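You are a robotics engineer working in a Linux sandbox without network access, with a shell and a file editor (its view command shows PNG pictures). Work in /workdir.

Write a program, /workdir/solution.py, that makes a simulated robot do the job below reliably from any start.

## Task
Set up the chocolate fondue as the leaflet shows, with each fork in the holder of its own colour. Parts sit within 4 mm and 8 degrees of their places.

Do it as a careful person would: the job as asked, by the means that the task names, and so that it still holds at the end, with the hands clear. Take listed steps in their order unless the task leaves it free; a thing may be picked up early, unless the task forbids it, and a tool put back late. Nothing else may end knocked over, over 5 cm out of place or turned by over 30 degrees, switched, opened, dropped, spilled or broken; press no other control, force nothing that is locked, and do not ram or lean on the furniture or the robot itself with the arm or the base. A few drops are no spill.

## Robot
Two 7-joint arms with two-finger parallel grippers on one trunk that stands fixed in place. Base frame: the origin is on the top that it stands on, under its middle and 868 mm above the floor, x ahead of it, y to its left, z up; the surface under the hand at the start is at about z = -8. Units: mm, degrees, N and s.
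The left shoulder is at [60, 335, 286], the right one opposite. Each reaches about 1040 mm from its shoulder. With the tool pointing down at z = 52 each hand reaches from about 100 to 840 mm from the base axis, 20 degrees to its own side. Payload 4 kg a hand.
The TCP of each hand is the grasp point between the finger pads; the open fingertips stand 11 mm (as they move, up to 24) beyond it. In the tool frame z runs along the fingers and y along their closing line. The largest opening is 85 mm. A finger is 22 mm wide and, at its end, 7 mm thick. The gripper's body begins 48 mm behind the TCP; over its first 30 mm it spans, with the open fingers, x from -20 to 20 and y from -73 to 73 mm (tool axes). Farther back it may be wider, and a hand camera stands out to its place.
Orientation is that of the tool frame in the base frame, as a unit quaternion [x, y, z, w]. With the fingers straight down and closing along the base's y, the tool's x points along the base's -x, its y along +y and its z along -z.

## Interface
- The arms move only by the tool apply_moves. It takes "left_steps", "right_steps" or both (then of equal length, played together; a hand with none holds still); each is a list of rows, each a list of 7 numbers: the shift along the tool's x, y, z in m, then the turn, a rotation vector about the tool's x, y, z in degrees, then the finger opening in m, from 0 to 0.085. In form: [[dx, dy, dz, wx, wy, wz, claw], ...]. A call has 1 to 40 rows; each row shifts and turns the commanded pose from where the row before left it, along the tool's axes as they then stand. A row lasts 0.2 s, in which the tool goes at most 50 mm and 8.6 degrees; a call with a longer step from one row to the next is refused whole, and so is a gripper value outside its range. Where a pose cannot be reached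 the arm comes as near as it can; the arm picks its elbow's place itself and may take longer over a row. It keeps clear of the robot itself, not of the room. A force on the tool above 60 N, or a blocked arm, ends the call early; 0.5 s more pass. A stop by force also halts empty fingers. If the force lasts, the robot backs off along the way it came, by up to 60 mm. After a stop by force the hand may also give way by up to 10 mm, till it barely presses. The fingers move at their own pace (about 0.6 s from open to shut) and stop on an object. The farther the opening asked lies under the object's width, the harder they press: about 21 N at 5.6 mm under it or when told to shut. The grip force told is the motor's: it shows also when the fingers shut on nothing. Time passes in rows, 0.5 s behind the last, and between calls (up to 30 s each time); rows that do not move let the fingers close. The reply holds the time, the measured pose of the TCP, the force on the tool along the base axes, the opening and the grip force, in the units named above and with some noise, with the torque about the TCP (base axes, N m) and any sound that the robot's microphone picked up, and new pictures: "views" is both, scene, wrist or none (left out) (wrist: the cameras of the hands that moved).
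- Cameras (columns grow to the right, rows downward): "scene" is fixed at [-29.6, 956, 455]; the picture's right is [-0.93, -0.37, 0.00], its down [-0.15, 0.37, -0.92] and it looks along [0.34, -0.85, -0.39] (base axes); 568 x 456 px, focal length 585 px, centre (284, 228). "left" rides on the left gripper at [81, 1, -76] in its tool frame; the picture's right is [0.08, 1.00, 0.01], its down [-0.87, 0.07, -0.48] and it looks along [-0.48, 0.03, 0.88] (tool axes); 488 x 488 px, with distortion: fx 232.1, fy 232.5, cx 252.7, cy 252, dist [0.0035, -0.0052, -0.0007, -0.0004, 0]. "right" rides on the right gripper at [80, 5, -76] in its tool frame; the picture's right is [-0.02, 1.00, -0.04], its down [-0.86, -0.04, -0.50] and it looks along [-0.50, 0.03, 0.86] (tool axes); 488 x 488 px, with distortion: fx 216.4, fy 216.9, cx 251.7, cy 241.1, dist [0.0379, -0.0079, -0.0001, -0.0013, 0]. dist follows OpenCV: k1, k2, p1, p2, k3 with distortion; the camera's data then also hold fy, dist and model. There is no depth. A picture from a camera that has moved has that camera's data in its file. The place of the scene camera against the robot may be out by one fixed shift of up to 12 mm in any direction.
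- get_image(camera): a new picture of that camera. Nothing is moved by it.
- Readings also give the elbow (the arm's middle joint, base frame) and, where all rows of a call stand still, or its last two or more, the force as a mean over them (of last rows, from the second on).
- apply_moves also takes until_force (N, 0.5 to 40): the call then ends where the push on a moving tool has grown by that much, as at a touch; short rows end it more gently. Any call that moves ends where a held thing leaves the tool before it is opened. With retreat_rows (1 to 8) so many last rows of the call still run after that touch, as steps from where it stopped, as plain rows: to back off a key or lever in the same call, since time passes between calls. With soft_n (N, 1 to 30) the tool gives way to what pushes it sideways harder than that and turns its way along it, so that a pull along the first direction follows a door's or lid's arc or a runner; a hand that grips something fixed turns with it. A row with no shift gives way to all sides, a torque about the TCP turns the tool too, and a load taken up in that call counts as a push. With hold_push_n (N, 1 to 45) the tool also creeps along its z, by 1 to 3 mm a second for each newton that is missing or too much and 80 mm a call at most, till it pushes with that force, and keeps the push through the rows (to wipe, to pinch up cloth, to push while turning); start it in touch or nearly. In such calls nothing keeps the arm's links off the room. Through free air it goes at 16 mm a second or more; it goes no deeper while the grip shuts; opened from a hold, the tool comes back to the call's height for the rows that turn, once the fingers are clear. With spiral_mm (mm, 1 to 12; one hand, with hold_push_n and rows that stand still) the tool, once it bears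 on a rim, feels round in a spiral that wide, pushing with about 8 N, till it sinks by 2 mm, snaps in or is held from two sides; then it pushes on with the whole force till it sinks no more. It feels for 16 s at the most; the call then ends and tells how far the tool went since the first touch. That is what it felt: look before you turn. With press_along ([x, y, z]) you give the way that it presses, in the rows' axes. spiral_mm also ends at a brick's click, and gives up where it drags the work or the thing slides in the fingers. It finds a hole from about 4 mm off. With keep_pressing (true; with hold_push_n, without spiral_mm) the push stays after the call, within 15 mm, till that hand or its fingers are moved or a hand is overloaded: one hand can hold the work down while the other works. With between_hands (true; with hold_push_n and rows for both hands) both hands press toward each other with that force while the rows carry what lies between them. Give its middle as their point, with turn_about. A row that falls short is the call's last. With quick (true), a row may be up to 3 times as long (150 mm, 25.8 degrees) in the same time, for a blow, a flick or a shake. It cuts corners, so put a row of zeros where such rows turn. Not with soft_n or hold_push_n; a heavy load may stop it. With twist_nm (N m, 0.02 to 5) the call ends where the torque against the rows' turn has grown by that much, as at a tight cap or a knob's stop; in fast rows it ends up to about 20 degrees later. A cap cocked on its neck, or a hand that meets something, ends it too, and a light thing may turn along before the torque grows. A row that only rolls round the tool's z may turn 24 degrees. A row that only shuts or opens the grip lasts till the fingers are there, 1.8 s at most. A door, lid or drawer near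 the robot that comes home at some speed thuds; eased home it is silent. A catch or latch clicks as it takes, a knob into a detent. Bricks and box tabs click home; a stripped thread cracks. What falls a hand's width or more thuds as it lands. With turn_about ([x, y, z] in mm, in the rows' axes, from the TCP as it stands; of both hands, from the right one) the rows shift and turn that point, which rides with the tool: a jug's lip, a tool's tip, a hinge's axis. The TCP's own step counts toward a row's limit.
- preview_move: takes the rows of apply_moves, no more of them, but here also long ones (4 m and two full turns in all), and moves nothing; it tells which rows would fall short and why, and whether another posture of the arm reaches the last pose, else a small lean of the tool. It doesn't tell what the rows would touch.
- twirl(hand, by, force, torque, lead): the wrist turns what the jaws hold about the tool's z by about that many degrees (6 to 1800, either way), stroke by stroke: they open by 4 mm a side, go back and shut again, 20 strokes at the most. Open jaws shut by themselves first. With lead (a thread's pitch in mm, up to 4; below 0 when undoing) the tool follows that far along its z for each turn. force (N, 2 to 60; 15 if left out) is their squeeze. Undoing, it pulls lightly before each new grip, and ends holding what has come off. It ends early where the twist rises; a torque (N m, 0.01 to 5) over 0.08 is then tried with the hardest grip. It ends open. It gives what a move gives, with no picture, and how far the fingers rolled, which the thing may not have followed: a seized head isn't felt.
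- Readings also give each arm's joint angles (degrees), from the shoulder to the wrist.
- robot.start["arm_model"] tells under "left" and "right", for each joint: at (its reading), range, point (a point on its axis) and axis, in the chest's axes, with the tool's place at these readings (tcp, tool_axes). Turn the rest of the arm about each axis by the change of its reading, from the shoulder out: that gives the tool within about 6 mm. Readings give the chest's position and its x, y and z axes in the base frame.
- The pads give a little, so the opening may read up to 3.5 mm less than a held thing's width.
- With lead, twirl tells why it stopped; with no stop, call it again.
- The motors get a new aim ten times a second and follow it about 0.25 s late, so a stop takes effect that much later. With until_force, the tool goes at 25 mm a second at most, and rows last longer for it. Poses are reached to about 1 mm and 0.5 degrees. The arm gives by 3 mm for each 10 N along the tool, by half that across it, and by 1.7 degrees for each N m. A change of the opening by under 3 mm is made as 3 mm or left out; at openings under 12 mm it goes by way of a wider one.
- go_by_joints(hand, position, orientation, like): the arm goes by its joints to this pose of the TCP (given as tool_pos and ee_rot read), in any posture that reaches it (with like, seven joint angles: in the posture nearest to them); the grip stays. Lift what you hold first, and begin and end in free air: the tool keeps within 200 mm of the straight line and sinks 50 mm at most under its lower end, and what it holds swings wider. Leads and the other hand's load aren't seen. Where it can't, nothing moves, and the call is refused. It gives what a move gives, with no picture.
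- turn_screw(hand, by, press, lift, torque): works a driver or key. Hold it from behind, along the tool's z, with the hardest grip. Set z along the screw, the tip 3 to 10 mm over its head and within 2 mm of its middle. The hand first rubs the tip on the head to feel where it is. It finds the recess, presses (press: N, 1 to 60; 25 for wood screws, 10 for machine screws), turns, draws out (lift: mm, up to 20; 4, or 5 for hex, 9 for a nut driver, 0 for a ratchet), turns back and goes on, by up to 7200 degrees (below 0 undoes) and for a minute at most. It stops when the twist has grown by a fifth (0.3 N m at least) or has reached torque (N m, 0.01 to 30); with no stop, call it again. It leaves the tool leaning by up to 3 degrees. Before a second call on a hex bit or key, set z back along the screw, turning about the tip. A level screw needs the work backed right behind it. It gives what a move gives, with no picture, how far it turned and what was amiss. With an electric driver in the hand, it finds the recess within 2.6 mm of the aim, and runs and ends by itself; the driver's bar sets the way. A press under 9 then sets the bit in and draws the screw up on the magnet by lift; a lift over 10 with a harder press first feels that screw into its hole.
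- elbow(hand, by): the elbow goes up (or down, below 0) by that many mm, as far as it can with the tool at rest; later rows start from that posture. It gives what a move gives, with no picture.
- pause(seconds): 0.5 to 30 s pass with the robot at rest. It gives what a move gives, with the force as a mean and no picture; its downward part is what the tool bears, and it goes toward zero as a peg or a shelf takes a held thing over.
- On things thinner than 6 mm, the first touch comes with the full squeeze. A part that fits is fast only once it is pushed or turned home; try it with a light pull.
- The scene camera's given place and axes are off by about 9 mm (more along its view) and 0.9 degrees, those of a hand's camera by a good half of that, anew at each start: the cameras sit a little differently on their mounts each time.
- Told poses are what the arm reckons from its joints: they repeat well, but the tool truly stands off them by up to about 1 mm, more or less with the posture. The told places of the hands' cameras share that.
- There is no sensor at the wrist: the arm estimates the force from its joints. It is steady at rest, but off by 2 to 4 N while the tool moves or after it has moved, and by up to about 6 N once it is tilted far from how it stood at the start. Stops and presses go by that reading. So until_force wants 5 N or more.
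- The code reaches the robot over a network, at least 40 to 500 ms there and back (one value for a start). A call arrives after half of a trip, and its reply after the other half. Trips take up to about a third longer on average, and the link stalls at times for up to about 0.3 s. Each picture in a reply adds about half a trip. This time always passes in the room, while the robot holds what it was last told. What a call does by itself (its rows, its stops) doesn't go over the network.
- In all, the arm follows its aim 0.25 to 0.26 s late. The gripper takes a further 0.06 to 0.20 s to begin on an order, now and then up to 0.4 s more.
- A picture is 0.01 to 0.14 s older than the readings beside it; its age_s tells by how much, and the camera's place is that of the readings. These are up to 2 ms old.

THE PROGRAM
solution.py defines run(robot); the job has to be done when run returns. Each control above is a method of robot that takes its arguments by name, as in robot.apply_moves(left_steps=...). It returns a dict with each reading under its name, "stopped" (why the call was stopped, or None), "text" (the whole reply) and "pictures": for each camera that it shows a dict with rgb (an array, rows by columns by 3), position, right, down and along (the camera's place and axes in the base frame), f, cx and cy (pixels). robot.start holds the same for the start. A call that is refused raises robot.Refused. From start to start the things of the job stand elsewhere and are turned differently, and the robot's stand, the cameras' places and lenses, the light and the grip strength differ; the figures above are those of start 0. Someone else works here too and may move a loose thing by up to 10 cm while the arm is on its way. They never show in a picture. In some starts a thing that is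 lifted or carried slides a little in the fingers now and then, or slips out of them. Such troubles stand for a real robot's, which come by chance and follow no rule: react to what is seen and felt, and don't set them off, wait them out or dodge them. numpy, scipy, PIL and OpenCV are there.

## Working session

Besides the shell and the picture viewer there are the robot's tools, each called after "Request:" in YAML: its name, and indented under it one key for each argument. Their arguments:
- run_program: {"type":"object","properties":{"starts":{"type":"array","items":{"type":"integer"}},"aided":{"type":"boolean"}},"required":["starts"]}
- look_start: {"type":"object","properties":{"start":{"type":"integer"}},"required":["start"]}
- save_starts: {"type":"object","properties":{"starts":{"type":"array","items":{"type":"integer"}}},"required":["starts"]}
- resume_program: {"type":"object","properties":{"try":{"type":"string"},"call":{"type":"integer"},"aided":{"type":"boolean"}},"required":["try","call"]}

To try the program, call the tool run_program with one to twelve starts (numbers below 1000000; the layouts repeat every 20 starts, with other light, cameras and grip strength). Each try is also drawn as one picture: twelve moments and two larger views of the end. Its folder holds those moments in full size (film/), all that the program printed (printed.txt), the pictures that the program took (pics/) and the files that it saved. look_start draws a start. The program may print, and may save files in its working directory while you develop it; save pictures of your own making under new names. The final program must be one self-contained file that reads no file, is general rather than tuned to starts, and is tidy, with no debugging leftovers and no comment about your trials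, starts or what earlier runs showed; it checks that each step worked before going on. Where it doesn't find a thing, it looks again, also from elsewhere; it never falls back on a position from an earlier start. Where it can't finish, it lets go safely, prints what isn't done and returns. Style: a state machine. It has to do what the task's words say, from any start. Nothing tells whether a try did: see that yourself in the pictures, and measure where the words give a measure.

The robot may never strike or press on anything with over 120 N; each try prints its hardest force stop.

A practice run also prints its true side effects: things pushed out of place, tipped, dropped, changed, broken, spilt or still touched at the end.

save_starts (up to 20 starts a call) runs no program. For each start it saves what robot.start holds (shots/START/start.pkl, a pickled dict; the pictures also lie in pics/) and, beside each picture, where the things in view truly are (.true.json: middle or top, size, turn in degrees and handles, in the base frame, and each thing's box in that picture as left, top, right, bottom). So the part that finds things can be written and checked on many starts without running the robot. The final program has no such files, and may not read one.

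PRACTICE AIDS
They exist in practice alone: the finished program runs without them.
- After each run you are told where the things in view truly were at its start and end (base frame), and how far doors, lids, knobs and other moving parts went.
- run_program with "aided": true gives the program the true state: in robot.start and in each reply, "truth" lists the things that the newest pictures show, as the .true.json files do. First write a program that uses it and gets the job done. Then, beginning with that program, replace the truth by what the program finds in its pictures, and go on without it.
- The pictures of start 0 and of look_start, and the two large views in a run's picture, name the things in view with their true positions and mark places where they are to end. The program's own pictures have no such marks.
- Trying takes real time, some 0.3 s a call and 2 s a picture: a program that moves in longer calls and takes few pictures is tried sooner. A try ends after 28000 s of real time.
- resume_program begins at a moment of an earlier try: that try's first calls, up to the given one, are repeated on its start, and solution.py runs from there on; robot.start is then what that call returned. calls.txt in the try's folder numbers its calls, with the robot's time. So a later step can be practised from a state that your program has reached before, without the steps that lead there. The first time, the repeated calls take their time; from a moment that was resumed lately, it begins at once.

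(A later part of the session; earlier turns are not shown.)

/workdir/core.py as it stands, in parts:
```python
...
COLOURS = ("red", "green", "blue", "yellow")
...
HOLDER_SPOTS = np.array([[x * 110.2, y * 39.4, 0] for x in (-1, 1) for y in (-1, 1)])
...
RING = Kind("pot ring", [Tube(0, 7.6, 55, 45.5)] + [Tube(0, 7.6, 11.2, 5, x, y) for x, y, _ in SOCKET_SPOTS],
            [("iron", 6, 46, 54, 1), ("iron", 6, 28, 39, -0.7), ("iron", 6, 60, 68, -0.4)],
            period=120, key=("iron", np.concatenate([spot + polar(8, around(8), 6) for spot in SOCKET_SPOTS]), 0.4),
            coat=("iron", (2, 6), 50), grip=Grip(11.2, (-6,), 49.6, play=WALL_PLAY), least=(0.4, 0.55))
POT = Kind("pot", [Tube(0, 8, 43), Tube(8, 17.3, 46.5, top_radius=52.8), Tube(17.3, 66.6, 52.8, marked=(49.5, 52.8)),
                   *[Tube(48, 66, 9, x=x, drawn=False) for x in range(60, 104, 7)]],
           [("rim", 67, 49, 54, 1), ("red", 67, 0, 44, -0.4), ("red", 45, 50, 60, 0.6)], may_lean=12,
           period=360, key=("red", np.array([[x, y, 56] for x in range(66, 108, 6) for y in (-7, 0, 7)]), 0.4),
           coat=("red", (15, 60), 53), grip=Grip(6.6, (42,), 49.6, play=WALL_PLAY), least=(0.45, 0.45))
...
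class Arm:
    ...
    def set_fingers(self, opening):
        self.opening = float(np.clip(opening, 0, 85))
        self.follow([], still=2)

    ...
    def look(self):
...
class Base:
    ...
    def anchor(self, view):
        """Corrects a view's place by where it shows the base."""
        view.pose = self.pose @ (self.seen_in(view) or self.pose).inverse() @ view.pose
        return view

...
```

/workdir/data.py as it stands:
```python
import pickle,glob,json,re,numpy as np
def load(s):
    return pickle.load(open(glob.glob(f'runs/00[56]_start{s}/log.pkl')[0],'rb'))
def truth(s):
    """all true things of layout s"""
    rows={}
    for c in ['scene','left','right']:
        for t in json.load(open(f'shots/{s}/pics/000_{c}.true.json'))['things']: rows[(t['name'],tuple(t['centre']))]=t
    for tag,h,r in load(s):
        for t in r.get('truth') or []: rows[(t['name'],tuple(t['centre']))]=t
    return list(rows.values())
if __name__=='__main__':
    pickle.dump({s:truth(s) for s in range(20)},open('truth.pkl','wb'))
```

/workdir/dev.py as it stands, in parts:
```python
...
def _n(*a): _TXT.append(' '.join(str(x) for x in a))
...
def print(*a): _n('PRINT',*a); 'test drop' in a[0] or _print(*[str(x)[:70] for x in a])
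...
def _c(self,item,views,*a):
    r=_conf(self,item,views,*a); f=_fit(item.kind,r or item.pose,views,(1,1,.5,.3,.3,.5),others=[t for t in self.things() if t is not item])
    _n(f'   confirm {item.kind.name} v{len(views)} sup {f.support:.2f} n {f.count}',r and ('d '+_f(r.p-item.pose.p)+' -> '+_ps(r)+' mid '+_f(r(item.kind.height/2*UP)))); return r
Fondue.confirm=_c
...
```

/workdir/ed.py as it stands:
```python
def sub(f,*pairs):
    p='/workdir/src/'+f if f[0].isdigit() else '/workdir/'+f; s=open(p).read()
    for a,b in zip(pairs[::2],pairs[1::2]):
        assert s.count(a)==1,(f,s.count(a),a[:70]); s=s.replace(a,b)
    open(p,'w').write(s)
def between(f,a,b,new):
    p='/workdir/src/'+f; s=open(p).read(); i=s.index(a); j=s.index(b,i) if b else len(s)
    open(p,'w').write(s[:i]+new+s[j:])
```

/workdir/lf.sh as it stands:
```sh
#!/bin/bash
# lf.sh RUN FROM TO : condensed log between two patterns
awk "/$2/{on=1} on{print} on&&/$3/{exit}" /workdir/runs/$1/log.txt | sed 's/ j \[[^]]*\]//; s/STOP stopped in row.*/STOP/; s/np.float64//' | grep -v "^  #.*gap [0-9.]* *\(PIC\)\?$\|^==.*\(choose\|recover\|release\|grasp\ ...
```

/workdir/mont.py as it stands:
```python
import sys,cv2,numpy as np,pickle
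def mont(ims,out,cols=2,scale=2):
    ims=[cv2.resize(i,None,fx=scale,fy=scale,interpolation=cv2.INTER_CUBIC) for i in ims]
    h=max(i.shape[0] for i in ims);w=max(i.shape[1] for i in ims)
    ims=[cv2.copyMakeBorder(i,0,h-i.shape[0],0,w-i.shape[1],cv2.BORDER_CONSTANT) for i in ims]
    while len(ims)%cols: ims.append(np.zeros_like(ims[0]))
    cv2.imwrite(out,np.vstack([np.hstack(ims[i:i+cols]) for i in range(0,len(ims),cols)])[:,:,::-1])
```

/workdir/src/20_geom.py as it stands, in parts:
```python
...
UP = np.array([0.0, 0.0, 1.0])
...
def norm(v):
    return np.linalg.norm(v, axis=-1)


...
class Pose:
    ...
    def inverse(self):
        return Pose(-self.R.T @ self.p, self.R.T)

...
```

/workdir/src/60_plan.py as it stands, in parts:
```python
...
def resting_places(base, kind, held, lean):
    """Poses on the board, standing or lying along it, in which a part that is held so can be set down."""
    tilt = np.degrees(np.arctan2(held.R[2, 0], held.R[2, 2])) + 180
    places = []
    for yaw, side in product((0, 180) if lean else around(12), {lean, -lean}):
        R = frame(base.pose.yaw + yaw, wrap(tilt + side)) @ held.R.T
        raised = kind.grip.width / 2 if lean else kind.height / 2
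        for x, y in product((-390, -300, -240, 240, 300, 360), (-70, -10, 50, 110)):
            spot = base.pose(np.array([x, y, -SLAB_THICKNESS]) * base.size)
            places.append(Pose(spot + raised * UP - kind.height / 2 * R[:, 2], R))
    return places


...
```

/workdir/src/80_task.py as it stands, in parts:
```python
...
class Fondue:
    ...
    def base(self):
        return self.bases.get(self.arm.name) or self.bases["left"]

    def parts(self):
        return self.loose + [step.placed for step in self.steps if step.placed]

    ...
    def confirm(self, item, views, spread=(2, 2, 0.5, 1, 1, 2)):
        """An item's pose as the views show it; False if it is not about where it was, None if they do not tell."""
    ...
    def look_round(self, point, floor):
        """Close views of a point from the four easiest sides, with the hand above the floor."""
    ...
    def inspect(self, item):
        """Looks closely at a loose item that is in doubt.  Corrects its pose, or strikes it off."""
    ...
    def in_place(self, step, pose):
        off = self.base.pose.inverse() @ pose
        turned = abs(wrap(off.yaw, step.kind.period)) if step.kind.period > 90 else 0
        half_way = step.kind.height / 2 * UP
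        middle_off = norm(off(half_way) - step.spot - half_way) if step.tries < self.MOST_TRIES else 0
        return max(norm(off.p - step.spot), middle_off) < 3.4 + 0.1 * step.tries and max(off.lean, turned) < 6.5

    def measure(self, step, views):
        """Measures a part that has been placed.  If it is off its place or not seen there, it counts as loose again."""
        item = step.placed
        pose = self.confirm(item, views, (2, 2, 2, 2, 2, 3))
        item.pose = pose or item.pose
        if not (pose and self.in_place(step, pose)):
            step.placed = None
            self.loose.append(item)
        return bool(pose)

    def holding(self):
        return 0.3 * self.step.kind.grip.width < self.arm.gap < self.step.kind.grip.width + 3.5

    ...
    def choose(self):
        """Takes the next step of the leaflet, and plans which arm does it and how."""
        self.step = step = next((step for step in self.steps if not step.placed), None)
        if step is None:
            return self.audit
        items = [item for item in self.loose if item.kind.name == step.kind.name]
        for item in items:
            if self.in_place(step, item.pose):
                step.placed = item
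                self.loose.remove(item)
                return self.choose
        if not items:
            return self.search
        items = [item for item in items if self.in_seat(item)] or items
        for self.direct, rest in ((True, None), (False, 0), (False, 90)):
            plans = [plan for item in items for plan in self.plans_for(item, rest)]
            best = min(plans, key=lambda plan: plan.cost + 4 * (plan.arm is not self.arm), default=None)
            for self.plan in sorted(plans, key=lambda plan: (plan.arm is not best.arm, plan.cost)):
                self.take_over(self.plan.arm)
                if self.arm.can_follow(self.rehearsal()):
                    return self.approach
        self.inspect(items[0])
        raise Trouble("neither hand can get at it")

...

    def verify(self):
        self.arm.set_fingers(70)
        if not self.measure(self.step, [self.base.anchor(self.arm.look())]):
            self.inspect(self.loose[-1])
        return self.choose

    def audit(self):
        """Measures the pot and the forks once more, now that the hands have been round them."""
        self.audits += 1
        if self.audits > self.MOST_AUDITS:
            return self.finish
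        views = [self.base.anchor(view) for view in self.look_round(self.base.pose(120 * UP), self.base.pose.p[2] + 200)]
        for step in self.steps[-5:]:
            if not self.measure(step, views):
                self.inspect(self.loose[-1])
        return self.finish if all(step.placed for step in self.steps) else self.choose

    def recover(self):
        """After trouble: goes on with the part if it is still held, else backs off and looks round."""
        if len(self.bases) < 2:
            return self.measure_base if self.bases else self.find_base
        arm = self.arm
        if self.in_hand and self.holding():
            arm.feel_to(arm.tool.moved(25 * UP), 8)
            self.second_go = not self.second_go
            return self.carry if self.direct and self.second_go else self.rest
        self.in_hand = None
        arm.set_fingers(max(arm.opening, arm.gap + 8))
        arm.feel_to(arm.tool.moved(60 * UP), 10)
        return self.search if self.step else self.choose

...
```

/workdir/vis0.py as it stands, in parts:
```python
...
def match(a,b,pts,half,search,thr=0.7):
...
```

```bash
cd /workdir && python3 - <<'E'
from ed import *
sub('60_plan.py','''    """Poses on the board, standing or lying along it, in which a part that is held so can be set down."""''',
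'''    """Poses in which a part that is held so can be set down on the board.

    It lies only along the far side, where a slanted hand has room to take it from either end.
    """''',
'(-390, -300, -240, 240, 300, 360), (-70, -10, 50, 110))','(-390, -300, -240, 240, 300, 360), (85, 115) if lean else (-70, -10, 50, 110))')
between('80_task.py','    def verify','    def audit','''    def verify(self):
        """Measures the part that was let go, and checks that the earlier ones are still there."""
        self.arm.set_fingers(70)
        views = [self.base.anchor(self.arm.look())]
        doubtful = [step for step in self.steps if step.placed and (step is self.step or self.gone(step, views))]
        self.measure(doubtful, views)
        return self.choose

''')
between('80_task.py','    def measure(self','    def holding','''    def gone(self, step, views):
        """Whether the views show that a placed part is no longer there.  The pot hides what is right under it."""
        hidden = step.kind.name == RING.name and any(other.placed for other in self.steps if other.kind.name == POT.name)
        return not hidden and self.confirm(step.placed, views) is False

    def measure(self, steps, views):
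        """Measures placed parts.  One that is off its place or is not seen there counts as loose again."""
        for step, pose in [(step, self.confirm(step.placed, views, (2, 2, 2, 2, 2, 3))) for step in steps]:
            item = step.placed
            item.pose = pose or item.pose
            if not (pose and self.in_place(step, pose)):
                step.placed = None
                self.loose.append(item)
            if not pose:
                self.inspect(item)

''')
sub('80_task.py','''        for step in self.steps[-5:]:
            if not self.measure(step, views):
                self.inspect(self.loose[-1])
''','''        self.measure(self.steps[-5:], views)
''')
E
cat t27.py; ./build.sh dev.py
```

```text
from t20 import *
D=pickle.load(open('/tmp/ver.pkl','rb')); R={}
for d,n,step,v,b,s in D:
    job,_,_=mkjob(0,b,s); i=[x.name for x in job.steps].index(step)
    if i>8 or d=='017_start39': continue
    for x in job.steps[:min(i,7)+1]: x.placed=Item(x.kind,b@Pose(x.spot))
    for x in job.steps[:min(i,8)]:
        f=fit(x.kind,x.placed.pose,[v],(2,2,.5,1,1,2),others=[t for t in job.things() if t is not x.placed])
        if f.count>=30: R.setdefault((x.kind.name,job.steps[i].kind.name.split()[-1] if i>7 else job.steps[i].kind.name),[]).append((f.support,f.count,convincing(x.kind,f,[v])))
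for k in sorted(R): a=np.array(R[k]); print(k,len(a),'sup',np.percentile(a[:,0],[0,50]).round(2),'n',np.median(a[:,1]),'fail',int((1-a[:,2]).sum()))
```

```bash
cd /workdir && python3 - <<'E'
from ed import *
between('80_task.py','    def verify','    def recover','''    def verify(self):
        """Measures the part that was let go, and checks that the earlier ones are still there."""
        self.arm.set_fingers(70)
        views = [self.base.anchor(self.arm.look())]
        self.measure([self.step], views)
        return self.audit if any(self.gone(step, views) for step in self.steps) else self.choose

    def audit(self):
        """Looks at the set-up from several sides, and measures the pot and the forks once more."""
        views = [self.base.anchor(view) for view in self.look_round(self.base.pose(120 * UP), self.base.pose.p[2] + 200)]
        self.measure([step for step in self.steps[:-5] if self.gone(step, views)]
                     + [step for step in self.steps[-5:] if step.placed], views)
        return self.finish if all(step.placed for step in self.steps) else self.choose

''')
between('80_task.py','    def gone','    def measure(self','''    def gone(self, step, views):
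        """Whether the views show that a placed part is no longer there.  The pot hides the ring that it hangs in."""
        hidden = step.name == RING.name and any(other.placed for other in self.steps if other.name == POT.name)
        return bool(step.placed) and not hidden and self.confirm(step.placed, views) is False

''')
sub('80_task.py','''        if step is None:
            return self.audit
''','''        if step is None:
            self.audits += 1
            return self.audit if self.audits <= self.MOST_AUDITS else self.finish
''')
sub('dev.py',"    _n(f'   confirm {item.kind.name}","    if r is False or a or _ST['state'] not in('verify',): _n(f'   confirm {item.kind.name}")
E
./build.sh dev.py
```

```text
(no output)
```

Request:
run_program:
  starts: [61,62,63,64,65,66,67,68,69,73]
  aided: true

```text
start 61: the program ran to its end; ended at 947 s after 343 calls; force stops 0; side effects: none; picture: runs/019_start61/film.png
truly, at the start (base frame, mm): burner cup middle [207.0, 242.0, 15.0], turned 83.0 degrees; fuel paste tub middle [203.0, 497.0, 13.0], turned 36.0 degrees; flame ring middle [191.0, 373.0, 11.0], turned 109.0 degrees; iron leg middle [261.0, 229.0, 51.0], turned -85.0 degrees; iron leg middle [314.0, 234.0, 51.0], turned -143.0 degrees; iron leg middle [366.0, 220.0, 51.0], turned -175.0 degrees; pot ring middle [312.0, 370.0, 18.0], turned 128.0 degrees; chocolate pot middle [345.0, -201.0, 35.0], turned -21.0 degrees; green dipping fork middle [237.0, -138.0, 77.0], turned -85.0 degrees; red dipping fork middle [242.0, -196.0, 77.0], turned 99.0 degrees; blue dipping fork middle [248.0, -254.0, 77.0], turned -85.0 degrees; yellow dipping fork middle [253.0, -312.0, 77.0], turned -85.0 degrees; citrus press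 lever middle [595.0, 642.0, 317.0], turned to -0.0 degrees (shut 0.0, open 65.0); nutcracker lever middle [612.0, 393.0, 195.0], turned to -0.0 degrees (shut 0.0, open 62.0); leaflet middle [569.0, 93.0, 123.0], turned -83.0 degrees; granite base middle [272.0, 60.0, 30.0], turned -85.0 degrees
truly, at the end (base frame, mm): burner cup middle [272.0, 61.0, 32.0], turned 88.0 degrees; fuel paste tub middle [273.0, 60.0, 40.0], turned 60.0 degrees; flame ring middle [273.0, 61.0, 54.0], turned 95.0 degrees; iron leg middle [332.0, 66.0, 68.0], turned -169.0 degrees; iron leg middle [238.0, 109.0, 68.0], turned -138.0 degrees; iron leg middle [247.0, 5.0, 68.0], turned 146.0 degrees; pot ring middle [281.0, 62.0, 109.0], turned -85.0 degrees; red dipping fork middle [298.0, 170.0, 95.0], turned 136.0 degrees; juice glass middle [185.0, 665.0, 31.0], turned 95.0 degrees; raclette pan middle [181.0, 866.0, 1.0], turned 5.0 degrees; orange half middle [293.0, 746.0, 20.0], turned 95.0 degrees; raclette pan middle [83.0, 857.0, 1.0], turned 5.0 degrees; raclette pan middle [278.0, 875.0, 1.0], turned 5.0 degrees
truly, parts that move: citrus press lever turns from 0 (shut) to 65 (open) degrees: -0 at the start, -0 to -0 on the way, -0 at the end; nutcracker lever turns from 0 (shut) to 62 (open) degrees: -0 at the start, -0 to -0 on the way, -0 at the end; linen drawer slides from 0 (shut) to 361 (open) mm: 0 at the start, 0 to 0 on the way, 0 at the end; fondue fork drawer slides from 0 (shut) to 361 (open) mm: 0 at the start, 0 to 0 on the way, 0 at the end; oat flaker crank turns from 0 (shut) to 360 (open) degrees: 0 at the start, 0 to 0 on the way, 0 at the end
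The fondue is set up.

start 62: the program ran to its end; ended at 977 s after 412 calls; force stops 0; side effects: none; picture: runs/019_start62/film.png
truly, at the start (base frame, mm): burner cup middle [217.0, 314.0, 15.0], turned -118.0 degrees; fuel paste tub middle [254.0, 547.0, 19.0], turned 75.0 degrees; flame ring middle [225.0, 437.0, 12.0], turned -139.0 degrees; iron leg middle [268.0, 307.0, 51.0], turned 104.0 degrees; iron leg middle [339.0, 324.0, 51.0], turned -35.0 degrees; iron leg middle [375.0, 297.0, 51.0], turned 120.0 degrees; pot ring middle [347.0, 422.0, 18.0], turned -86.0 degrees; chocolate pot middle [397.0, -228.0, 36.0], turned 64.0 degrees; green dipping fork middle [256.0, -76.0, 78.0], turned -86.0 degrees; red dipping fork middle [260.0, -135.0, 78.0], turned -86.0 degrees; blue dipping fork middle [264.0, -193.0, 78.0], turned -86.0 degrees; yellow dipping fork middle [269.0, -252.0, 78.0], turned -86.0 degrees; leaflet middle [579.0, 85.0, 123.0], turned -88.0 degrees; granite base middle [296.0, 124.0, 31.0], turned -86.0 degrees; fondue board middle [315.0, 125.0, 16.0], turned -86.0 degrees; citrus press lever middle [631.0, 699.0, 315.0], turned to -0.0 degrees (shut 0.0, open 65.0)
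truly, at the end (base frame, mm): burner cup middle [296.0, 123.0, 33.0], turned -100.0 degrees; flame ring middle [296.0, 123.0, 55.0], turned 132.0 degrees; iron leg middle [262.0, 174.0, 69.0], turned 78.0 degrees; iron leg middle [357.0, 128.0, 69.0], turned -16.0 degrees; pot ring middle [293.0, 115.0, 110.0], turned 154.0 degrees; chocolate pot middle [299.0, 97.0, 133.0], turned -85.0 degrees; green dipping fork middle [264.0, 14.0, 96.0], turned -53.0 degrees; red dipping fork middle [330.0, 234.0, 96.0], turned -115.0 degrees; blue dipping fork middle [344.0, 19.0, 96.0], turned -154.0 degrees; yellow dipping fork middle [251.0, 229.0, 96.0], turned 73.0 degrees; juice glass middle [222.0, 730.0, 31.0], turned 94.0 degrees; juice glass middle [229.0, 630.0, 31.0], turned 94.0 degrees
truly, parts that move: citrus press lever turns from 0 (shut) to 65 (open) degrees: -0 at the start, -0 to -0 on the way, -0 at the end; nutcracker lever turns from 0 (shut) to 62 (open) degrees: -0 at the start, -0 to -0 on the way, -0 at the end; linen drawer slides from 0 (shut) to 361 (open) mm: 0 at the start, 0 to 0 on the way, 0 at the end; fondue fork drawer slides from 0 (shut) to 361 (open) mm: 0 at the start, 0 to 0 on the way, 0 at the end; oat flaker crank turns from 0 (shut) to 360 (open) degrees: 0 at the start, 0 to 0 on the way, 0 at the end
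The fondue is set up.

start 63: the program ran to its end; ended at 896 s after 403 calls; force stops 0; side effects: none; picture: runs/019_start63/film.png
truly, at the start (base frame, mm): burner cup middle [209.0, 231.0, 17.0], turned -128.0 degrees; fuel paste tub middle [234.0, 310.0, 20.0], turned 6.0 degrees; flame ring middle [174.0, 390.0, 13.0], turned 96.0 degrees; iron leg middle [291.0, 194.0, 52.0], turned 72.0 degrees; iron leg middle [316.0, 217.0, 52.0], turned 25.0 degrees; iron leg middle [375.0, 201.0, 52.0], turned -176.0 degrees; pot ring middle [345.0, 306.0, 19.0], turned -97.0 degrees; chocolate pot middle [332.0, -297.0, 36.0], turned -121.0 degrees; green dipping fork middle [227.0, -159.0, 78.0], turned -88.0 degrees; red dipping fork middle [229.0, -216.0, 78.0], turned -88.0 degrees; blue dipping fork middle [232.0, -273.0, 78.0], turned -88.0 degrees; yellow dipping fork middle [234.0, -329.0, 78.0], turned -88.0 degrees; nutcracker lever middle [632.0, 345.0, 207.0], turned to -0.0 degrees (shut 0.0, open 62.0); leaflet middle [580.0, -3.0, 126.0], turned -83.0 degrees; granite base middle [272.0, 31.0, 32.0], turned -88.0 degrees; fondue board middle [291.0, 32.0, 18.0], turned -88.0 degrees
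truly, at the end (base frame, mm): fuel paste tub middle [272.0, 32.0, 41.0], turned -84.0 degrees; flame ring middle [273.0, 32.0, 55.0], turned 93.0 degrees; iron leg middle [331.0, 33.0, 69.0], turned -10.0 degrees; iron leg middle [241.0, 81.0, 69.0], turned 28.0 degrees; iron leg middle [245.0, -20.0, 69.0], turned 96.0 degrees; pot ring middle [267.0, 39.0, 108.0], turned 32.0 degrees; green dipping fork middle [239.0, -78.0, 95.0], turned -10.0 degrees; red dipping fork middle [304.0, 137.0, 95.0], turned -45.0 degrees; juice glass middle [218.0, 640.0, 36.0], turned 92.0 degrees; orange half middle [331.0, 713.0, 24.0], turned 92.0 degrees
truly, parts that move: nutcracker lever turns from 0 (shut) to 62 (open) degrees: -0 at the start, -0 to -0 on the way, -0 at the end; linen drawer slides from 0 (shut) to 361 (open) mm: 0 at the start, 0 to 0 on the way, 0 at the end; fondue fork drawer slides from 0 (shut) to 361 (open) mm: 0 at the start, 0 to 0 on the way, 0 at the end; oat flaker crank turns from 0 (shut) to 360 (open) degrees: 0 at the start, 0 to 0 on the way, 0 at the end
fuel tub: it slipped out of the fingers
The yellow fork may have moved.
The yellow fork may have moved.
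The fondue is set up.

start 64: the program ran to its end; ended at 764 s after 351 calls; force stops 0; side effects: none; picture: runs/019_start64/film.png
truly, at the start (base frame, mm): burner cup middle [198.0, 294.0, 15.0], turned -102.0 degrees; fuel paste tub middle [231.0, 194.0, 19.0], turned 67.0 degrees; flame ring middle [287.0, 350.0, 12.0], turned -168.0 degrees; iron leg middle [305.0, 116.0, 52.0], turned 5.0 degrees; iron leg middle [340.0, 152.0, 52.0], turned -21.0 degrees; iron leg middle [420.0, 116.0, 52.0], turned 158.0 degrees; pot ring middle [342.0, 238.0, 18.0], turned 151.0 degrees; chocolate pot middle [447.0, -394.0, 36.0], turned 111.0 degrees; green dipping fork middle [259.0, -255.0, 79.0], turned -85.0 degrees; red dipping fork middle [264.0, -314.0, 79.0], turned -85.0 degrees; blue dipping fork middle [268.0, -373.0, 79.0], turned -85.0 degrees; yellow dipping fork middle [273.0, -433.0, 79.0], turned -85.0 degrees; nutcracker lever middle [639.0, 276.0, 185.0], turned to -0.0 degrees (shut 0.0, open 62.0); leaflet middle [571.0, -17.0, 123.0], turned -84.0 degrees; granite base middle [297.0, -52.0, 31.0], turned -85.0 degrees; fondue board middle [317.0, -51.0, 16.0], turned -85.0 degrees
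truly, at the end (base frame, mm): burner cup middle [299.0, -53.0, 33.0], turned -53.0 degrees; fuel paste tub middle [298.0, -52.0, 41.0], turned 12.0 degrees; flame ring middle [298.0, -53.0, 56.0], turned 50.0 degrees; iron leg middle [359.0, -48.0, 70.0], turned -50.0 degrees; iron leg middle [271.0, -108.0, 70.0], turned -106.0 degrees; iron leg middle [262.0, -1.0, 70.0], turned 73.0 degrees; pot ring middle [307.0, -52.0, 112.0], turned -85.0 degrees; chocolate pot middle [300.0, -79.0, 135.0], turned -85.0 degrees; green dipping fork middle [268.0, -169.0, 97.0], turned -94.0 degrees; red dipping fork middle [325.0, 61.0, 97.0], turned -37.0 degrees; blue dipping fork middle [345.0, -163.0, 97.0], turned -95.0 degrees; yellow dipping fork middle [251.0, 57.0, 97.0], turned -52.0 degrees
truly, parts that move: nutcracker lever turns from 0 (shut) to 62 (open) degrees: -0 at the start, -0 to -0 on the way, -0 at the end; citrus press lever turns from 0 (shut) to 65 (open) degrees: -0 at the start, -0 to -0 on the way, -0 at the end; nut mill crank turns from 0 (shut) to 360 (open) degrees: 0 at the start, 0 to 0 on the way, 0 at the end; oat flaker crank turns from 0 (shut) to 360 (open) degrees: 0 at the start, 0 to 0 on the way, 0 at the end
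The fondue is set up.

start 65: the program ran to its end; ended at 981 s after 436 calls; force stops 0; side effects: none; picture: runs/019_start65/film.png
truly, at the start (base frame, mm): burner cup middle [251.0, 148.0, 14.0], turned 70.0 degrees; fuel paste tub middle [318.0, 362.0, 18.0], turned 116.0 degrees; flame ring middle [247.0, 299.0, 11.0], turned 31.0 degrees; iron leg middle [321.0, 154.0, 49.0], turned -142.0 degrees; iron leg middle [369.0, 132.0, 49.0], turned 76.0 degrees; iron leg middle [394.0, 118.0, 49.0], turned 79.0 degrees; pot ring middle [394.0, 247.0, 17.0], turned -96.0 degrees; chocolate pot middle [302.0, -430.0, 34.0], turned -47.0 degrees; green dipping fork middle [226.0, -208.0, 75.0], turned -96.0 degrees; red dipping fork middle [220.0, -264.0, 75.0], turned -96.0 degrees; blue dipping fork middle [215.0, -320.0, 75.0], turned -96.0 degrees; yellow dipping fork middle [209.0, -377.0, 75.0], turned -96.0 degrees; nutcracker lever middle [693.0, 235.0, 192.0], turned to -0.0 degrees (shut 0.0, open 62.0); citrus press lever middle [729.0, 483.0, 333.0], turned to -0.0 degrees (shut 0.0, open 65.0); granite base middle [296.0, -26.0, 29.0], turned -96.0 degrees; orange half middle [431.0, 478.0, 22.0], turned 84.0 degrees
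truly, at the end (base frame, mm): burner cup middle [296.0, -26.0, 31.0], turned 49.0 degrees; flame ring middle [296.0, -26.0, 52.0], turned -50.0 degrees; iron leg middle [262.0, -74.0, 66.0], turned -133.0 degrees; iron leg middle [355.0, -32.0, 66.0], turned 85.0 degrees; iron leg middle [273.0, 27.0, 66.0], turned 58.0 degrees; pot ring middle [293.0, -18.0, 105.0], turned 24.0 degrees; chocolate pot middle [293.0, -51.0, 128.0], turned -96.0 degrees; green dipping fork middle [248.0, -130.0, 92.0], turned -95.0 degrees; red dipping fork middle [347.0, 73.0, 92.0], turned -136.0 degrees; blue dipping fork middle [324.0, -132.0, 92.0], turned -161.0 degrees; yellow dipping fork middle [267.0, 83.0, 92.0], turned -57.0 degrees; oat flaker crank middle [659.0, -555.0, 88.0], turned to 0.0 degrees (shut 0.0, open 360.0)
truly, parts that move: nutcracker lever turns from 0 (shut) to 62 (open) degrees: -0 at the start, -0 to -0 on the way, -0 at the end; citrus press lever turns from 0 (shut) to 65 (open) degrees: -0 at the start, -0 to -0 on the way, -0 at the end; oat flaker crank turns from 0 (shut) to 360 (open) degrees: 0 at the start, 0 to 0 on the way, 0 at the end
The fondue is set up.

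start 66: the program ran to its end; ended at 1025 s after 458 calls; force stops 0; side effects: none; picture: runs/019_start66/film.png
truly, at the start (base frame, mm): burner cup middle [223.0, 223.0, 20.0], turned 101.0 degrees; fuel paste tub middle [280.0, 261.0, 24.0], turned -137.0 degrees; flame ring middle [359.0, 398.0, 17.0], turned -161.0 degrees; iron leg middle [319.0, 164.0, 55.0], turned -111.0 degrees; iron leg middle [357.0, 191.0, 55.0], turned -91.0 degrees; iron leg middle [391.0, 174.0, 55.0], turned -130.0 degrees; pot ring middle [379.0, 286.0, 23.0], turned -95.0 degrees; chocolate pot middle [319.0, -399.0, 40.0], turned -37.0 degrees; green dipping fork middle [216.0, -174.0, 81.0], turned -95.0 degrees; red dipping fork middle [211.0, -230.0, 81.0], turned -95.0 degrees; blue dipping fork middle [206.0, -287.0, 81.0], turned -95.0 degrees; yellow dipping fork middle [201.0, -343.0, 81.0], turned -95.0 degrees; nutcracker lever middle [682.0, 276.0, 216.0], turned to -0.0 degrees (shut 0.0, open 62.0); leaflet middle [564.0, -47.0, 129.0], turned -94.0 degrees; granite base middle [284.0, 10.0, 35.0], turned -95.0 degrees; fondue board middle [303.0, 8.0, 21.0], turned -95.0 degrees
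truly, at the end (base frame, mm): burner cup middle [284.0, 10.0, 37.0], turned 65.0 degrees; flame ring middle [284.0, 11.0, 58.0], turned 86.0 degrees; iron leg middle [259.0, 63.0, 72.0], turned 151.0 degrees; iron leg middle [342.0, 5.0, 72.0], turned -81.0 degrees; pot ring middle [293.0, 10.0, 111.0], turned -95.0 degrees; chocolate pot middle [281.0, -15.0, 134.0], turned -96.0 degrees; green dipping fork middle [236.0, -90.0, 98.0], turned 47.0 degrees; red dipping fork middle [328.0, 112.0, 98.0], turned 45.0 degrees; yellow dipping fork middle [254.0, 116.0, 98.0], turned 95.0 degrees
truly, parts that move: nutcracker lever turns from 0 (shut) to 62 (open) degrees: -0 at the start, -0 to -0 on the way, -0 at the end; citrus press lever turns from 0 (shut) to 65 (open) degrees: -0 at the start, -0 to -0 on the way, -0 at the end; oat flaker crank turns from 0 (shut) to 360 (open) degrees: 0 at the start, 0 to 0 on the way, 0 at the end; linen drawer slides from 0 (shut) to 361 (open) mm: 0 at the start, 0 to 0 on the way, 0 at the end
The pot ring may have moved.
The fondue is set up.

start 67: the program ran to its end; ended at 881 s after 416 calls; force stops 0; side effects: none; picture: runs/019_start67/film.png
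truly, at the start (base frame, mm): burner cup middle [237.0, 287.0, 18.0], turned 79.0 degrees; fuel paste tub middle [235.0, 357.0, 22.0], turned -71.0 degrees; flame ring middle [232.0, 463.0, 14.0], turned -88.0 degrees; iron leg middle [304.0, 262.0, 53.0], turned 15.0 degrees; iron leg middle [332.0, 257.0, 53.0], turned -1.0 degrees; iron leg middle [423.0, 238.0, 53.0], turned 8.0 degrees; pot ring middle [372.0, 383.0, 21.0], turned -90.0 degrees; chocolate pot middle [377.0, -202.0, 38.0], turned 106.0 degrees; green dipping fork middle [243.0, -100.0, 80.0], turned 48.0 degrees; red dipping fork middle [244.0, -158.0, 80.0], turned -90.0 degrees; blue dipping fork middle [243.0, -217.0, 80.0], turned -90.0 degrees; yellow dipping fork middle [243.0, -275.0, 80.0], turned -90.0 degrees; nutcracker lever middle [676.0, 390.0, 220.0], turned to -0.0 degrees (shut 0.0, open 62.0); citrus press lever middle [680.0, 640.0, 328.0], turned to -0.0 degrees (shut 0.0, open 65.0); leaflet middle [572.0, 24.0, 126.0], turned -90.0 degrees; granite base middle [298.0, 93.0, 33.0], turned -90.0 degrees
truly, at the end (base frame, mm): burner cup middle [299.0, 94.0, 35.0], turned 4.0 degrees; fuel paste tub middle [298.0, 94.0, 43.0], turned -52.0 degrees; flame ring middle [298.0, 94.0, 57.0], turned 171.0 degrees; iron leg middle [359.0, 93.0, 71.0], turned 30.0 degrees; iron leg middle [269.0, 145.0, 71.0], turned -16.0 degrees; iron leg middle [268.0, 41.0, 71.0], turned 23.0 degrees; pot ring middle [295.0, 101.0, 112.0], turned 30.0 degrees; chocolate pot middle [301.0, 67.0, 134.0], turned -86.0 degrees; red dipping fork middle [340.0, 199.0, 98.0], turned 15.0 degrees; yellow dipping fork middle [259.0, 200.0, 98.0], turned -32.0 degrees; juice glass middle [272.0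, 703.0, 39.0], turned 90.0 degrees
truly, parts that move: nutcracker lever turns from 0 (shut) to 62 (open) degrees: -0 at the start, -0 to -0 on the way, -0 at the end; citrus press lever turns from 0 (shut) to 65 (open) degrees: -0 at the start, -0 to -0 on the way, -0 at the end; linen drawer slides from 0 (shut) to 361 (open) mm: 0 at the start, 0 to 0 on the way, 0 at the end; fondue fork drawer slides from 0 (shut) to 361 (open) mm: 0 at the start, 0 to 0 on the way, 0 at the end; oat flaker crank turns from 0 (shut) to 360 (open) degrees: 0 at the start, 0 to 0 on the way, 0 at the end
fuel tub: it slipped out of the fingers
fuel tub: stopped in row 9 (right hand): the held thing left the tool;
The fondue is set up.

start 68: the simulator could not run this start; take another

start 69: the program ran to its end; ended at 1268 s after 474 calls; force stops 0; side effects: none; picture: runs/019_start69/film.png
truly, at the start (base frame, mm): burner cup middle [201.0, 194.0, 20.0], turned 137.0 degrees; fuel paste tub middle [243.0, 285.0, 24.0], turned 147.0 degrees; flame ring middle [216.0, 353.0, 17.0], turned 30.0 degrees; iron leg middle [287.0, 168.0, 57.0], turned 98.0 degrees; iron leg middle [344.0, 153.0, 57.0], turned -171.0 degrees; iron leg middle [377.0, 171.0, 57.0], turned 173.0 degrees; pot ring middle [346.0, 279.0, 23.0], turned -84.0 degrees; chocolate pot middle [428.0, -395.0, 41.0], turned 113.0 degrees; green dipping fork middle [271.0, -218.0, 85.0], turned 120.0 degrees; red dipping fork middle [272.0, -291.0, 85.0], turned -84.0 degrees; blue dipping fork middle [278.0, -351.0, 85.0], turned -84.0 degrees; yellow dipping fork middle [284.0, -410.0, 85.0], turned -84.0 degrees; nutcracker lever middle [641.0, 308.0, 201.0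], turned to -0.0 degrees (shut 0.0, open 62.0); citrus press lever middle [624.0, 557.0, 326.0], turned to -0.0 degrees (shut 0.0, open 65.0); granite base middle [302.0, -27.0, 36.0], turned -84.0 degrees; fondue board middle [321.0, -25.0, 21.0], turned -84.0 degrees
truly, at the end (base frame, mm): burner cup middle [301.0, -27.0, 38.0], turned -95.0 degrees; fuel paste tub middle [302.0, -27.0, 46.0], turned 106.0 degrees; flame ring middle [302.0, -27.0, 61.0], turned 50.0 degrees; iron leg middle [276.0, -83.0, 75.0], turned 119.0 degrees; iron leg middle [364.0, -21.0, 75.0], turned 179.0 degrees; iron leg middle [266.0, 23.0, 75.0], turned 179.0 degrees; pot ring middle [311.0, -26.0, 117.0], turned -84.0 degrees; chocolate pot middle [306.0, -55.0, 141.0], turned -84.0 degrees; green dipping fork middle [272.0, -140.0, 103.0], turned -25.0 degrees; red dipping fork middle [328.0, 90.0, 103.0], turned -50.0 degrees; blue dipping fork middle [352.0, -137.0, 103.0], turned -94.0 degrees; yellow dipping fork middle [253.0, 83.0, 103.0], turned -50.0 degrees; raclette pan middle [304.0, 788.0, 6.0], turned 6.0 degrees
truly, parts that move: nutcracker lever turns from 0 (shut) to 62 (open) degrees: -0 at the start, -0 to -0 on the way, -0 at the end; citrus press lever turns from 0 (shut) to 65 (open) degrees: -0 at the start, -0 to -0 on the way, -0 at the end; nut mill crank turns from 0 (shut) to 360 (open) degrees: 0 at the start, 0 to 0 on the way, 0 at the end; oat flaker crank turns from 0 (shut) to 360 (open) degrees: 0 at the start, 0 to 0 on the way, 0 at the end
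burner cup: stopped in row 6 (right hand): the held thing left the too
burner cup: it slipped out of the fingers
fuel tub: it slipped out of the fingers
The pot ring may have moved.
The fondue is set up.

start 73: the program ran to its end; ended at 829 s after 369 calls; force stops 0; side effects: none; picture: runs/019_start73/film.png
truly, at the start (base frame, mm): burner cup middle [225.0, 338.0, 20.0], turned -21.0 degrees; fuel paste tub middle [228.0, 511.0, 19.0], turned 77.0 degrees; flame ring middle [211.0, 266.0, 17.0], turned -143.0 degrees; iron leg middle [305.0, 226.0, 56.0], turned -113.0 degrees; iron leg middle [363.0, 227.0, 56.0], turned 130.0 degrees; iron leg middle [423.0, 238.0, 56.0], turned -18.0 degrees; pot ring middle [338.0, 382.0, 23.0], turned 78.0 degrees; chocolate pot middle [399.0, -252.0, 40.0], turned 113.0 degrees; green dipping fork middle [256.0, -117.0, 82.0], turned -88.0 degrees; red dipping fork middle [258.0, -175.0, 82.0], turned -88.0 degrees; blue dipping fork middle [260.0, -232.0, 82.0], turned -88.0 degrees; yellow dipping fork middle [263.0, -304.0, 82.0], turned 40.0 degrees; citrus press lever middle [656.0, 639.0, 320.0], turned to -0.0 degrees (shut 0.0, open 65.0); granite base middle [301.0, 76.0, 36.0], turned -88.0 degrees; fondue board middle [321.0, 77.0, 21.0], turned -88.0 degrees; orange half middle [367.0, 594.0, 27.0], turned 92.0 degrees
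truly, at the end (base frame, mm): burner cup middle [303.0, 76.0, 38.0], turned -34.0 degrees; fuel paste tub middle [303.0, 77.0, 45.0], turned 49.0 degrees; flame ring middle [302.0, 77.0, 59.0], turned -132.0 degrees; iron leg middle [270.0, 127.0, 73.0], turned -111.0 degrees; iron leg middle [274.0, 24.0, 73.0], turned 43.0 degrees; iron leg middle [361.0, 78.0, 73.0], turned -2.0 degrees; pot ring middle [298.0, 85.0, 113.0], turned 32.0 degrees; chocolate pot middle [302.0, 51.0, 136.0], turned -91.0 degrees; green dipping fork middle [268.0, -29.0, 99.0], turned -55.0 degrees
truly, parts that move: citrus press lever turns from 0 (shut) to 65 (open) degrees: -0 at the start, -0 to -0 on the way, -0 at the end; nutcracker lever turns from 0 (shut) to 62 (open) degrees: -0 at the start, -0 to -0 on the way, -0 at the end
The fondue is set up.
```

```bash
cd /workdir; python3 rep.py 019; python3 mv.py 019; for s in 61 62 63 64 65 66 67 69 73; do echo "-- $s: releases" $(grep -c "^==.* release" runs/019_start$s/log.txt) audits $(grep -c "^==.* audit" runs/019_start$s/log.txt) $(grep "^==.* release" runs/019_start$s/log.txt | awk '{print $2}' | uniq -c | awk '$1>1 && $2!="leg"{printf "%s x%s ",$2,$1}'); done
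```

```text
019_start61 forks 4.3/2 2.5/2 3.5/3 2.7/2 | slide red fork/seat#261 [ 0  0 -3] tilt0
019_start62 forks 3.5/3 3.0/2 2.5/2 2.6/2 | slide pot ring/carry#210 [-1  0  3] tilt5; slide pot ring/seat#214 [ 1  1 -3] tilt0
019_start63 forks 2.4/2 2.5/2 3.2/2 2.7/2 | SLIP fuel tub/lift#98 z81; slide leg 2/lift#198 [-1  1 25] tilt0
019_start64 forks 2.8/2 3.1/2 2.8/2 3.1/2 | 
019_start65 forks 3.9/2 3.1/2 2.9/3 1.8/2 | 
019_start66 forks 2.8/2 2.8/2 4.3/3 2.3/2 | 
019_start67 forks 3.1/2 2.9/2 3.1/2 2.3/2 | SLIP fuel tub/lift#98 z102; SLIP fuel tub/carry#133 z216; slide pot/carry#286 [ 2 -1  2] tilt1; slide blue fork/lift#371 [ 2  0 27] tilt1
019_start69 forks 3.0/2 2.5/2 2.7/2 3.1/2 | SLIP burner cup/carry#79 z205; SLIP fuel tub/lift#135 z101; slide flame ring/seat#207 [0 0 3] tilt1
019_start73 forks 2.4/2 3.5/3 2.5/2 3.2/2 | slide pot/carry#235 [-2  2  7] tilt2
-- 61: releases 12 audits 1 pot x2
-- 62: releases 16 audits 3 pot x2 red x2 red x2
-- 63: releases 12 audits 1 pot x2
-- 64: releases 13 audits 1 pot x2 red x2
-- 65: releases 17 audits 4 pot x2 green x4
-- 66: releases 15 audits 5 pot x2 green x2 blue x2
-- 67: releases 13 audits 2 pot x2 blue x2
-- 69: releases 15 audits 3 pot x2 yellow x2 green x2
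-- 73: releases 14 audits 1 pot x2 green x2 blue x2
```

View /workdir/runs/019_start64/film.png

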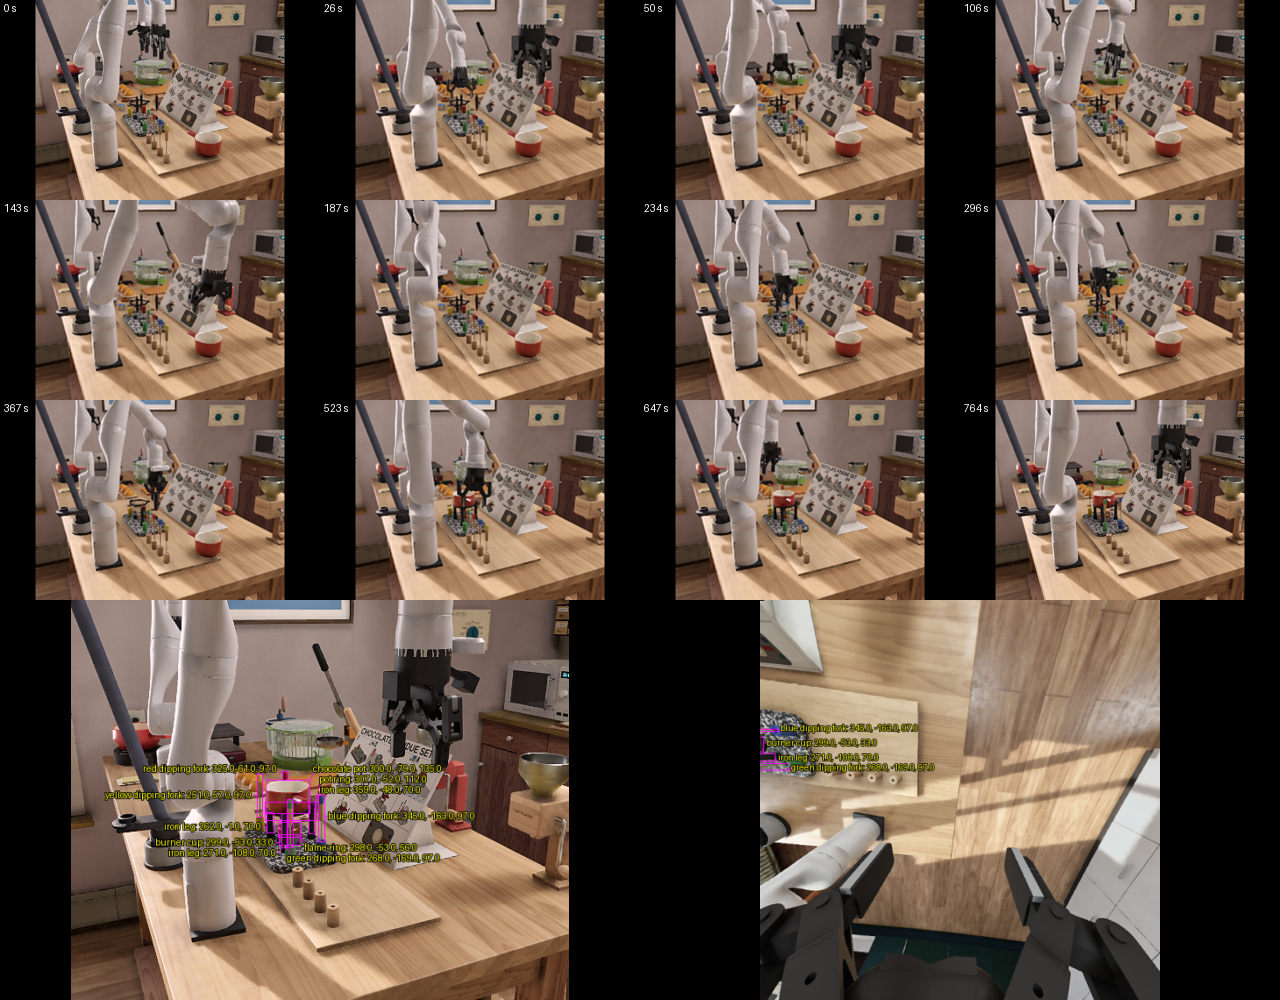

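```bash
cd /workdir && cat > fo.py <<'E'
"""fo.py RUN: measured fork offsets in verify/audit"""
from off import *
import sys,glob,re
for d in sorted(sum((glob.glob(f'runs/{a}*') for a in sys.argv[1:]),[])):
    if not os.path.exists(d+'/log.pkl'): continue
    D=pickle.load(open(d+'/log.pkl','rb')); o={c:[] for c in COLOURS}; h='r'; st=''
    for l in open(d+'/log.txt'):
        if l.startswith('=='): st=l.split()[-2]
        m=re.match(r'  #\d+ (\w) ',l)
        if m: h=m[1]
        m=re.match(r'   confirm (\w+) fork .*-> \[(.*?)\] lean (\S+) .* mid \[(.*)\]',l)
        if m and st in('verify','audit'):
            p,R,s=D['bases']['left' if h=='l' else 'right']; b=Pose(p,R); f=lambda t:norm(np.abs(b.inverse()(np.array(t.split(),float))[:2])-np.abs(HOLDER_SPOTS[0,:2])*s)
            o[m[1]].append(f"{st[0]}{f(m[4]):.1f}")
    print(d[5:],' | '.join(c[0].upper()+' '+' '.join(v) for c,v in o.items()))
E
python3 fo.py 019; grep "base seen" runs/019_start61/log.txt | tail -4;  grep "base seen" runs/019_start66/log.txt | tail -4; ./lf.sh 019_start63 "blue fork release" "audit" | head -60
```

```text
019_start61 R v2.8 a3.1 | G v2.4 a2.5 | B v3.2 a3.2 | Y v3.1 a3.0
019_start62 R v3.7 v3.5 a4.2 v2.8 a3.6 v4.1 v2.6 a2.9 | G v3.4 a3.0 a3.1 | B v3.1 a2.7 a2.6 | Y v2.7 a2.9 a2.8 a2.9
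019_start63 R v2.7 a2.9 | G v3.0 a2.9 | B v3.1 a3.3 | Y v3.1 a3.1
019_start64 R v4.5 v2.9 a3.3 | G v2.4 a2.6 | B v3.3 a3.2 | Y v2.7 a2.9
019_start65 R v3.3 a4.0 v2.5 a3.2 a3.2 a3.1 | G v2.9 a3.5 v3.4 a4.1 v3.2 a3.7 v4.8 v2.7 a2.9 | B v3.0 a3.0 a3.0 a2.9 a2.9 | Y v1.6 a2.7 a2.8 a2.8 a2.9
019_start66 R v2.9 a3.4 a3.4 a3.5 v3.3 a3.4 a3.4 | G v2.8 a3.9 v2.9 a3.4 a3.4 a3.5 a3.5 | B v3.3 a3.6 v3.3 a3.3 a3.5 a3.4 | Y v2.2 a2.9
019_start67 R v2.4 a2.9 a3.0 | G v3.4 a2.9 a2.9 | B v3.1 a3.5 v2.6 a3.0 | Y v2.8 a2.9 a3.0
019_start69 R v2.8 a3.4 v3.0 a3.1 | G v4.4 v2.7 a2.8 a2.7 | B v2.9 a3.0 a3.1 | Y v3.5 v2.8 a3.1 a3.1
019_start73 R v3.0 a2.8 | G v3.6 v2.7 a3.1 | B v3.8 v2.5 a2.8 | Y v2.8 a3.3
   base seen ('[0.18 0.06 0.04]', 0.02)
   base seen ('[0.31 0.15 0.23]', 0.03)
   base seen ('[0.44 0.13 -0.11]', 0.03)
   base seen ('[0.25 0.15 0.11]', -0.02)
   base seen ('[-0.78 -0.39 -0.04]', 0.06)
   base seen ('[-0.32 -0.46 0.07]', -0.05)
   base seen ('[0.39 -0.38 -0.03]', -0.04)
   base seen ('[0.12 -0.48 0.18]', 0.0)
== blue fork verify t=864.8
     TRUE blue dipping fork [314.0, -76.0, 95.0] z [21.0, 168.0] tilt 2 yaw -130.0
   confirm blue fork v1 sup 0.84 n 100 d [-0.4 -0.2 0.0] -> [313.3 -72.8 21.6] lean 2.2 yaw -42.8 mid [313.2 -75.6 95.3]
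==  audit t=867.1
```

```bash
cd /workdir && for s in 63 66 69; do echo "--- $s"; grep -B3 -A1 "may have moved" runs/019_start$s/log.txt | grep -v "^  #" | cut -c1-150; grep "INSPECTED" runs/019_start$s/log.txt | cut -c1-120; done; echo; grep -H "confirm.*False" runs/019_start*/log.txt | cut -c6-100
```

```text
--- 63
     TRUE yellow dipping fork [234.0, -329.0, 78.0] z [4.0, 151.0] tilt 0 yaw -88.0
   confirm yellow fork v1 sup 0.97 n 96 False
PRINT The yellow fork may have moved.
   INSPECT yellow fork mid [233.6 -329.4 77.6] lean 0
--
     TRUE yellow dipping fork [234.0, -329.0, 78.0] z [4.0, 151.0] tilt 0 yaw -88.0
   confirm yellow fork v1 sup 0.98 n 97 False
PRINT The yellow fork may have moved.
   INSPECT yellow fork mid [233.7 -329.2 77.8] lean 0
   INSPECTED ('[233.7 -329.2 77.8]', 0.3, '', '[0.00 -0.00 1.00]')
   INSPECTED ('[233.8 -329.2 77.7]', 0.3, '', '[0.00 -0.00 1.00]')
--- 66
   confirm leg v1 sup 0.69 n 72 d [-1.7 1.2 -0.1] -> [390.4 173.3 8.1] lean 0.3 yaw -0.0 mid [390.2 173.5 55.4]
   confirm leg v1 sup 0.76 n 82 d [-0.7 0.8 -0.0] -> [318.6 163.4 7.9] lean 0.2 yaw -0.0 mid [318.4 163.3 55.1]
   confirm pot ring v1 sup 0.82 n 161 False
PRINT The pot ring may have moved.
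   INSPECT pot ring mid [370.3 285.5 21.8] lean 0
   INSPECTED ('[369.9 286.2 22.6]', 0.1, '', '[0.00 0.00 1.00]')
   INSPECTED ('[253.3 115.8 97.4]', 2.0, '', '[-0.02 -0.03 1.00]')
   INSPECTED ('[253.3 115.8 97.7]', 1.9, '', '[-0.02 -0.03 1.00]')
   INSPECTED ('[253.2 115.7 97.3]', 1.9, '', '[-0.02 -0.03 1.00]')
   INSPECTED ('[253.1 115.6 97.4]', 1.8, '', '[-0.02 -0.02 1.00]')
--- 69
   confirm flame ring v1 sup 0.87 n 95 d [-0.2 -0.2 0.2] -> [215.5 352.8 7.9] lean 0.3 yaw -15.5 mid [215.4 352.8 16.9]
   confirm leg v1 sup 0.78 n 91 d [0.3 -1.0 0.1] -> [287.8 166.2 7.7] lean 0.1 yaw 0.0 mid [287.7 166.2 57.9]
   confirm pot ring v1 sup 0.84 n 160 False
PRINT The pot ring may have moved.
   INSPECT pot ring mid [336.9 278.0 22.9] lean 0
   INSPECTED ('[202.7 189.4 20.6]', 0.5, '', '[0.01 -0.00 1.00]')
   INSPECTED ('[336.5 278.1 23.4]', 0.1, '', '[-0.00 0.00 1.00]')

019_start62/log.txt:   confirm leg v1 sup 0.30 n 40 False
019_start62/log.txt:   confirm leg v1 sup 0.50 n 46 False
019_start63/log.txt:   confirm yellow fork v1 sup 0.97 n 96 False
019_start63/log.txt:   confirm yellow fork v1 sup 0.98 n 97 False
019_start63/log.txt:   confirm yellow fork v1 sup 0.97 n 97 False
019_start63/log.txt:   confirm yellow fork v2 sup 0.97 n 185 False
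019_start66/log.txt:   confirm pot ring v1 sup 0.82 n 161 False
019_start66/log.txt:   confirm yellow fork v1 sup 0.90 n 102 False
019_start66/log.txt:   confirm yellow fork v4 sup 0.89 n 338 False
019_start66/log.txt:   confirm yellow fork v4 sup 0.88 n 338 False
019_start66/log.txt:   confirm yellow fork v4 sup 0.88 n 338 False
019_start66/log.txt:   confirm yellow fork v4 sup 0.90 n 341 False
019_start69/log.txt:   confirm pot ring v1 sup 0.84 n 160 False
019_start69/log.txt:   confirm leg v1 sup 0.47 n 32 False
```

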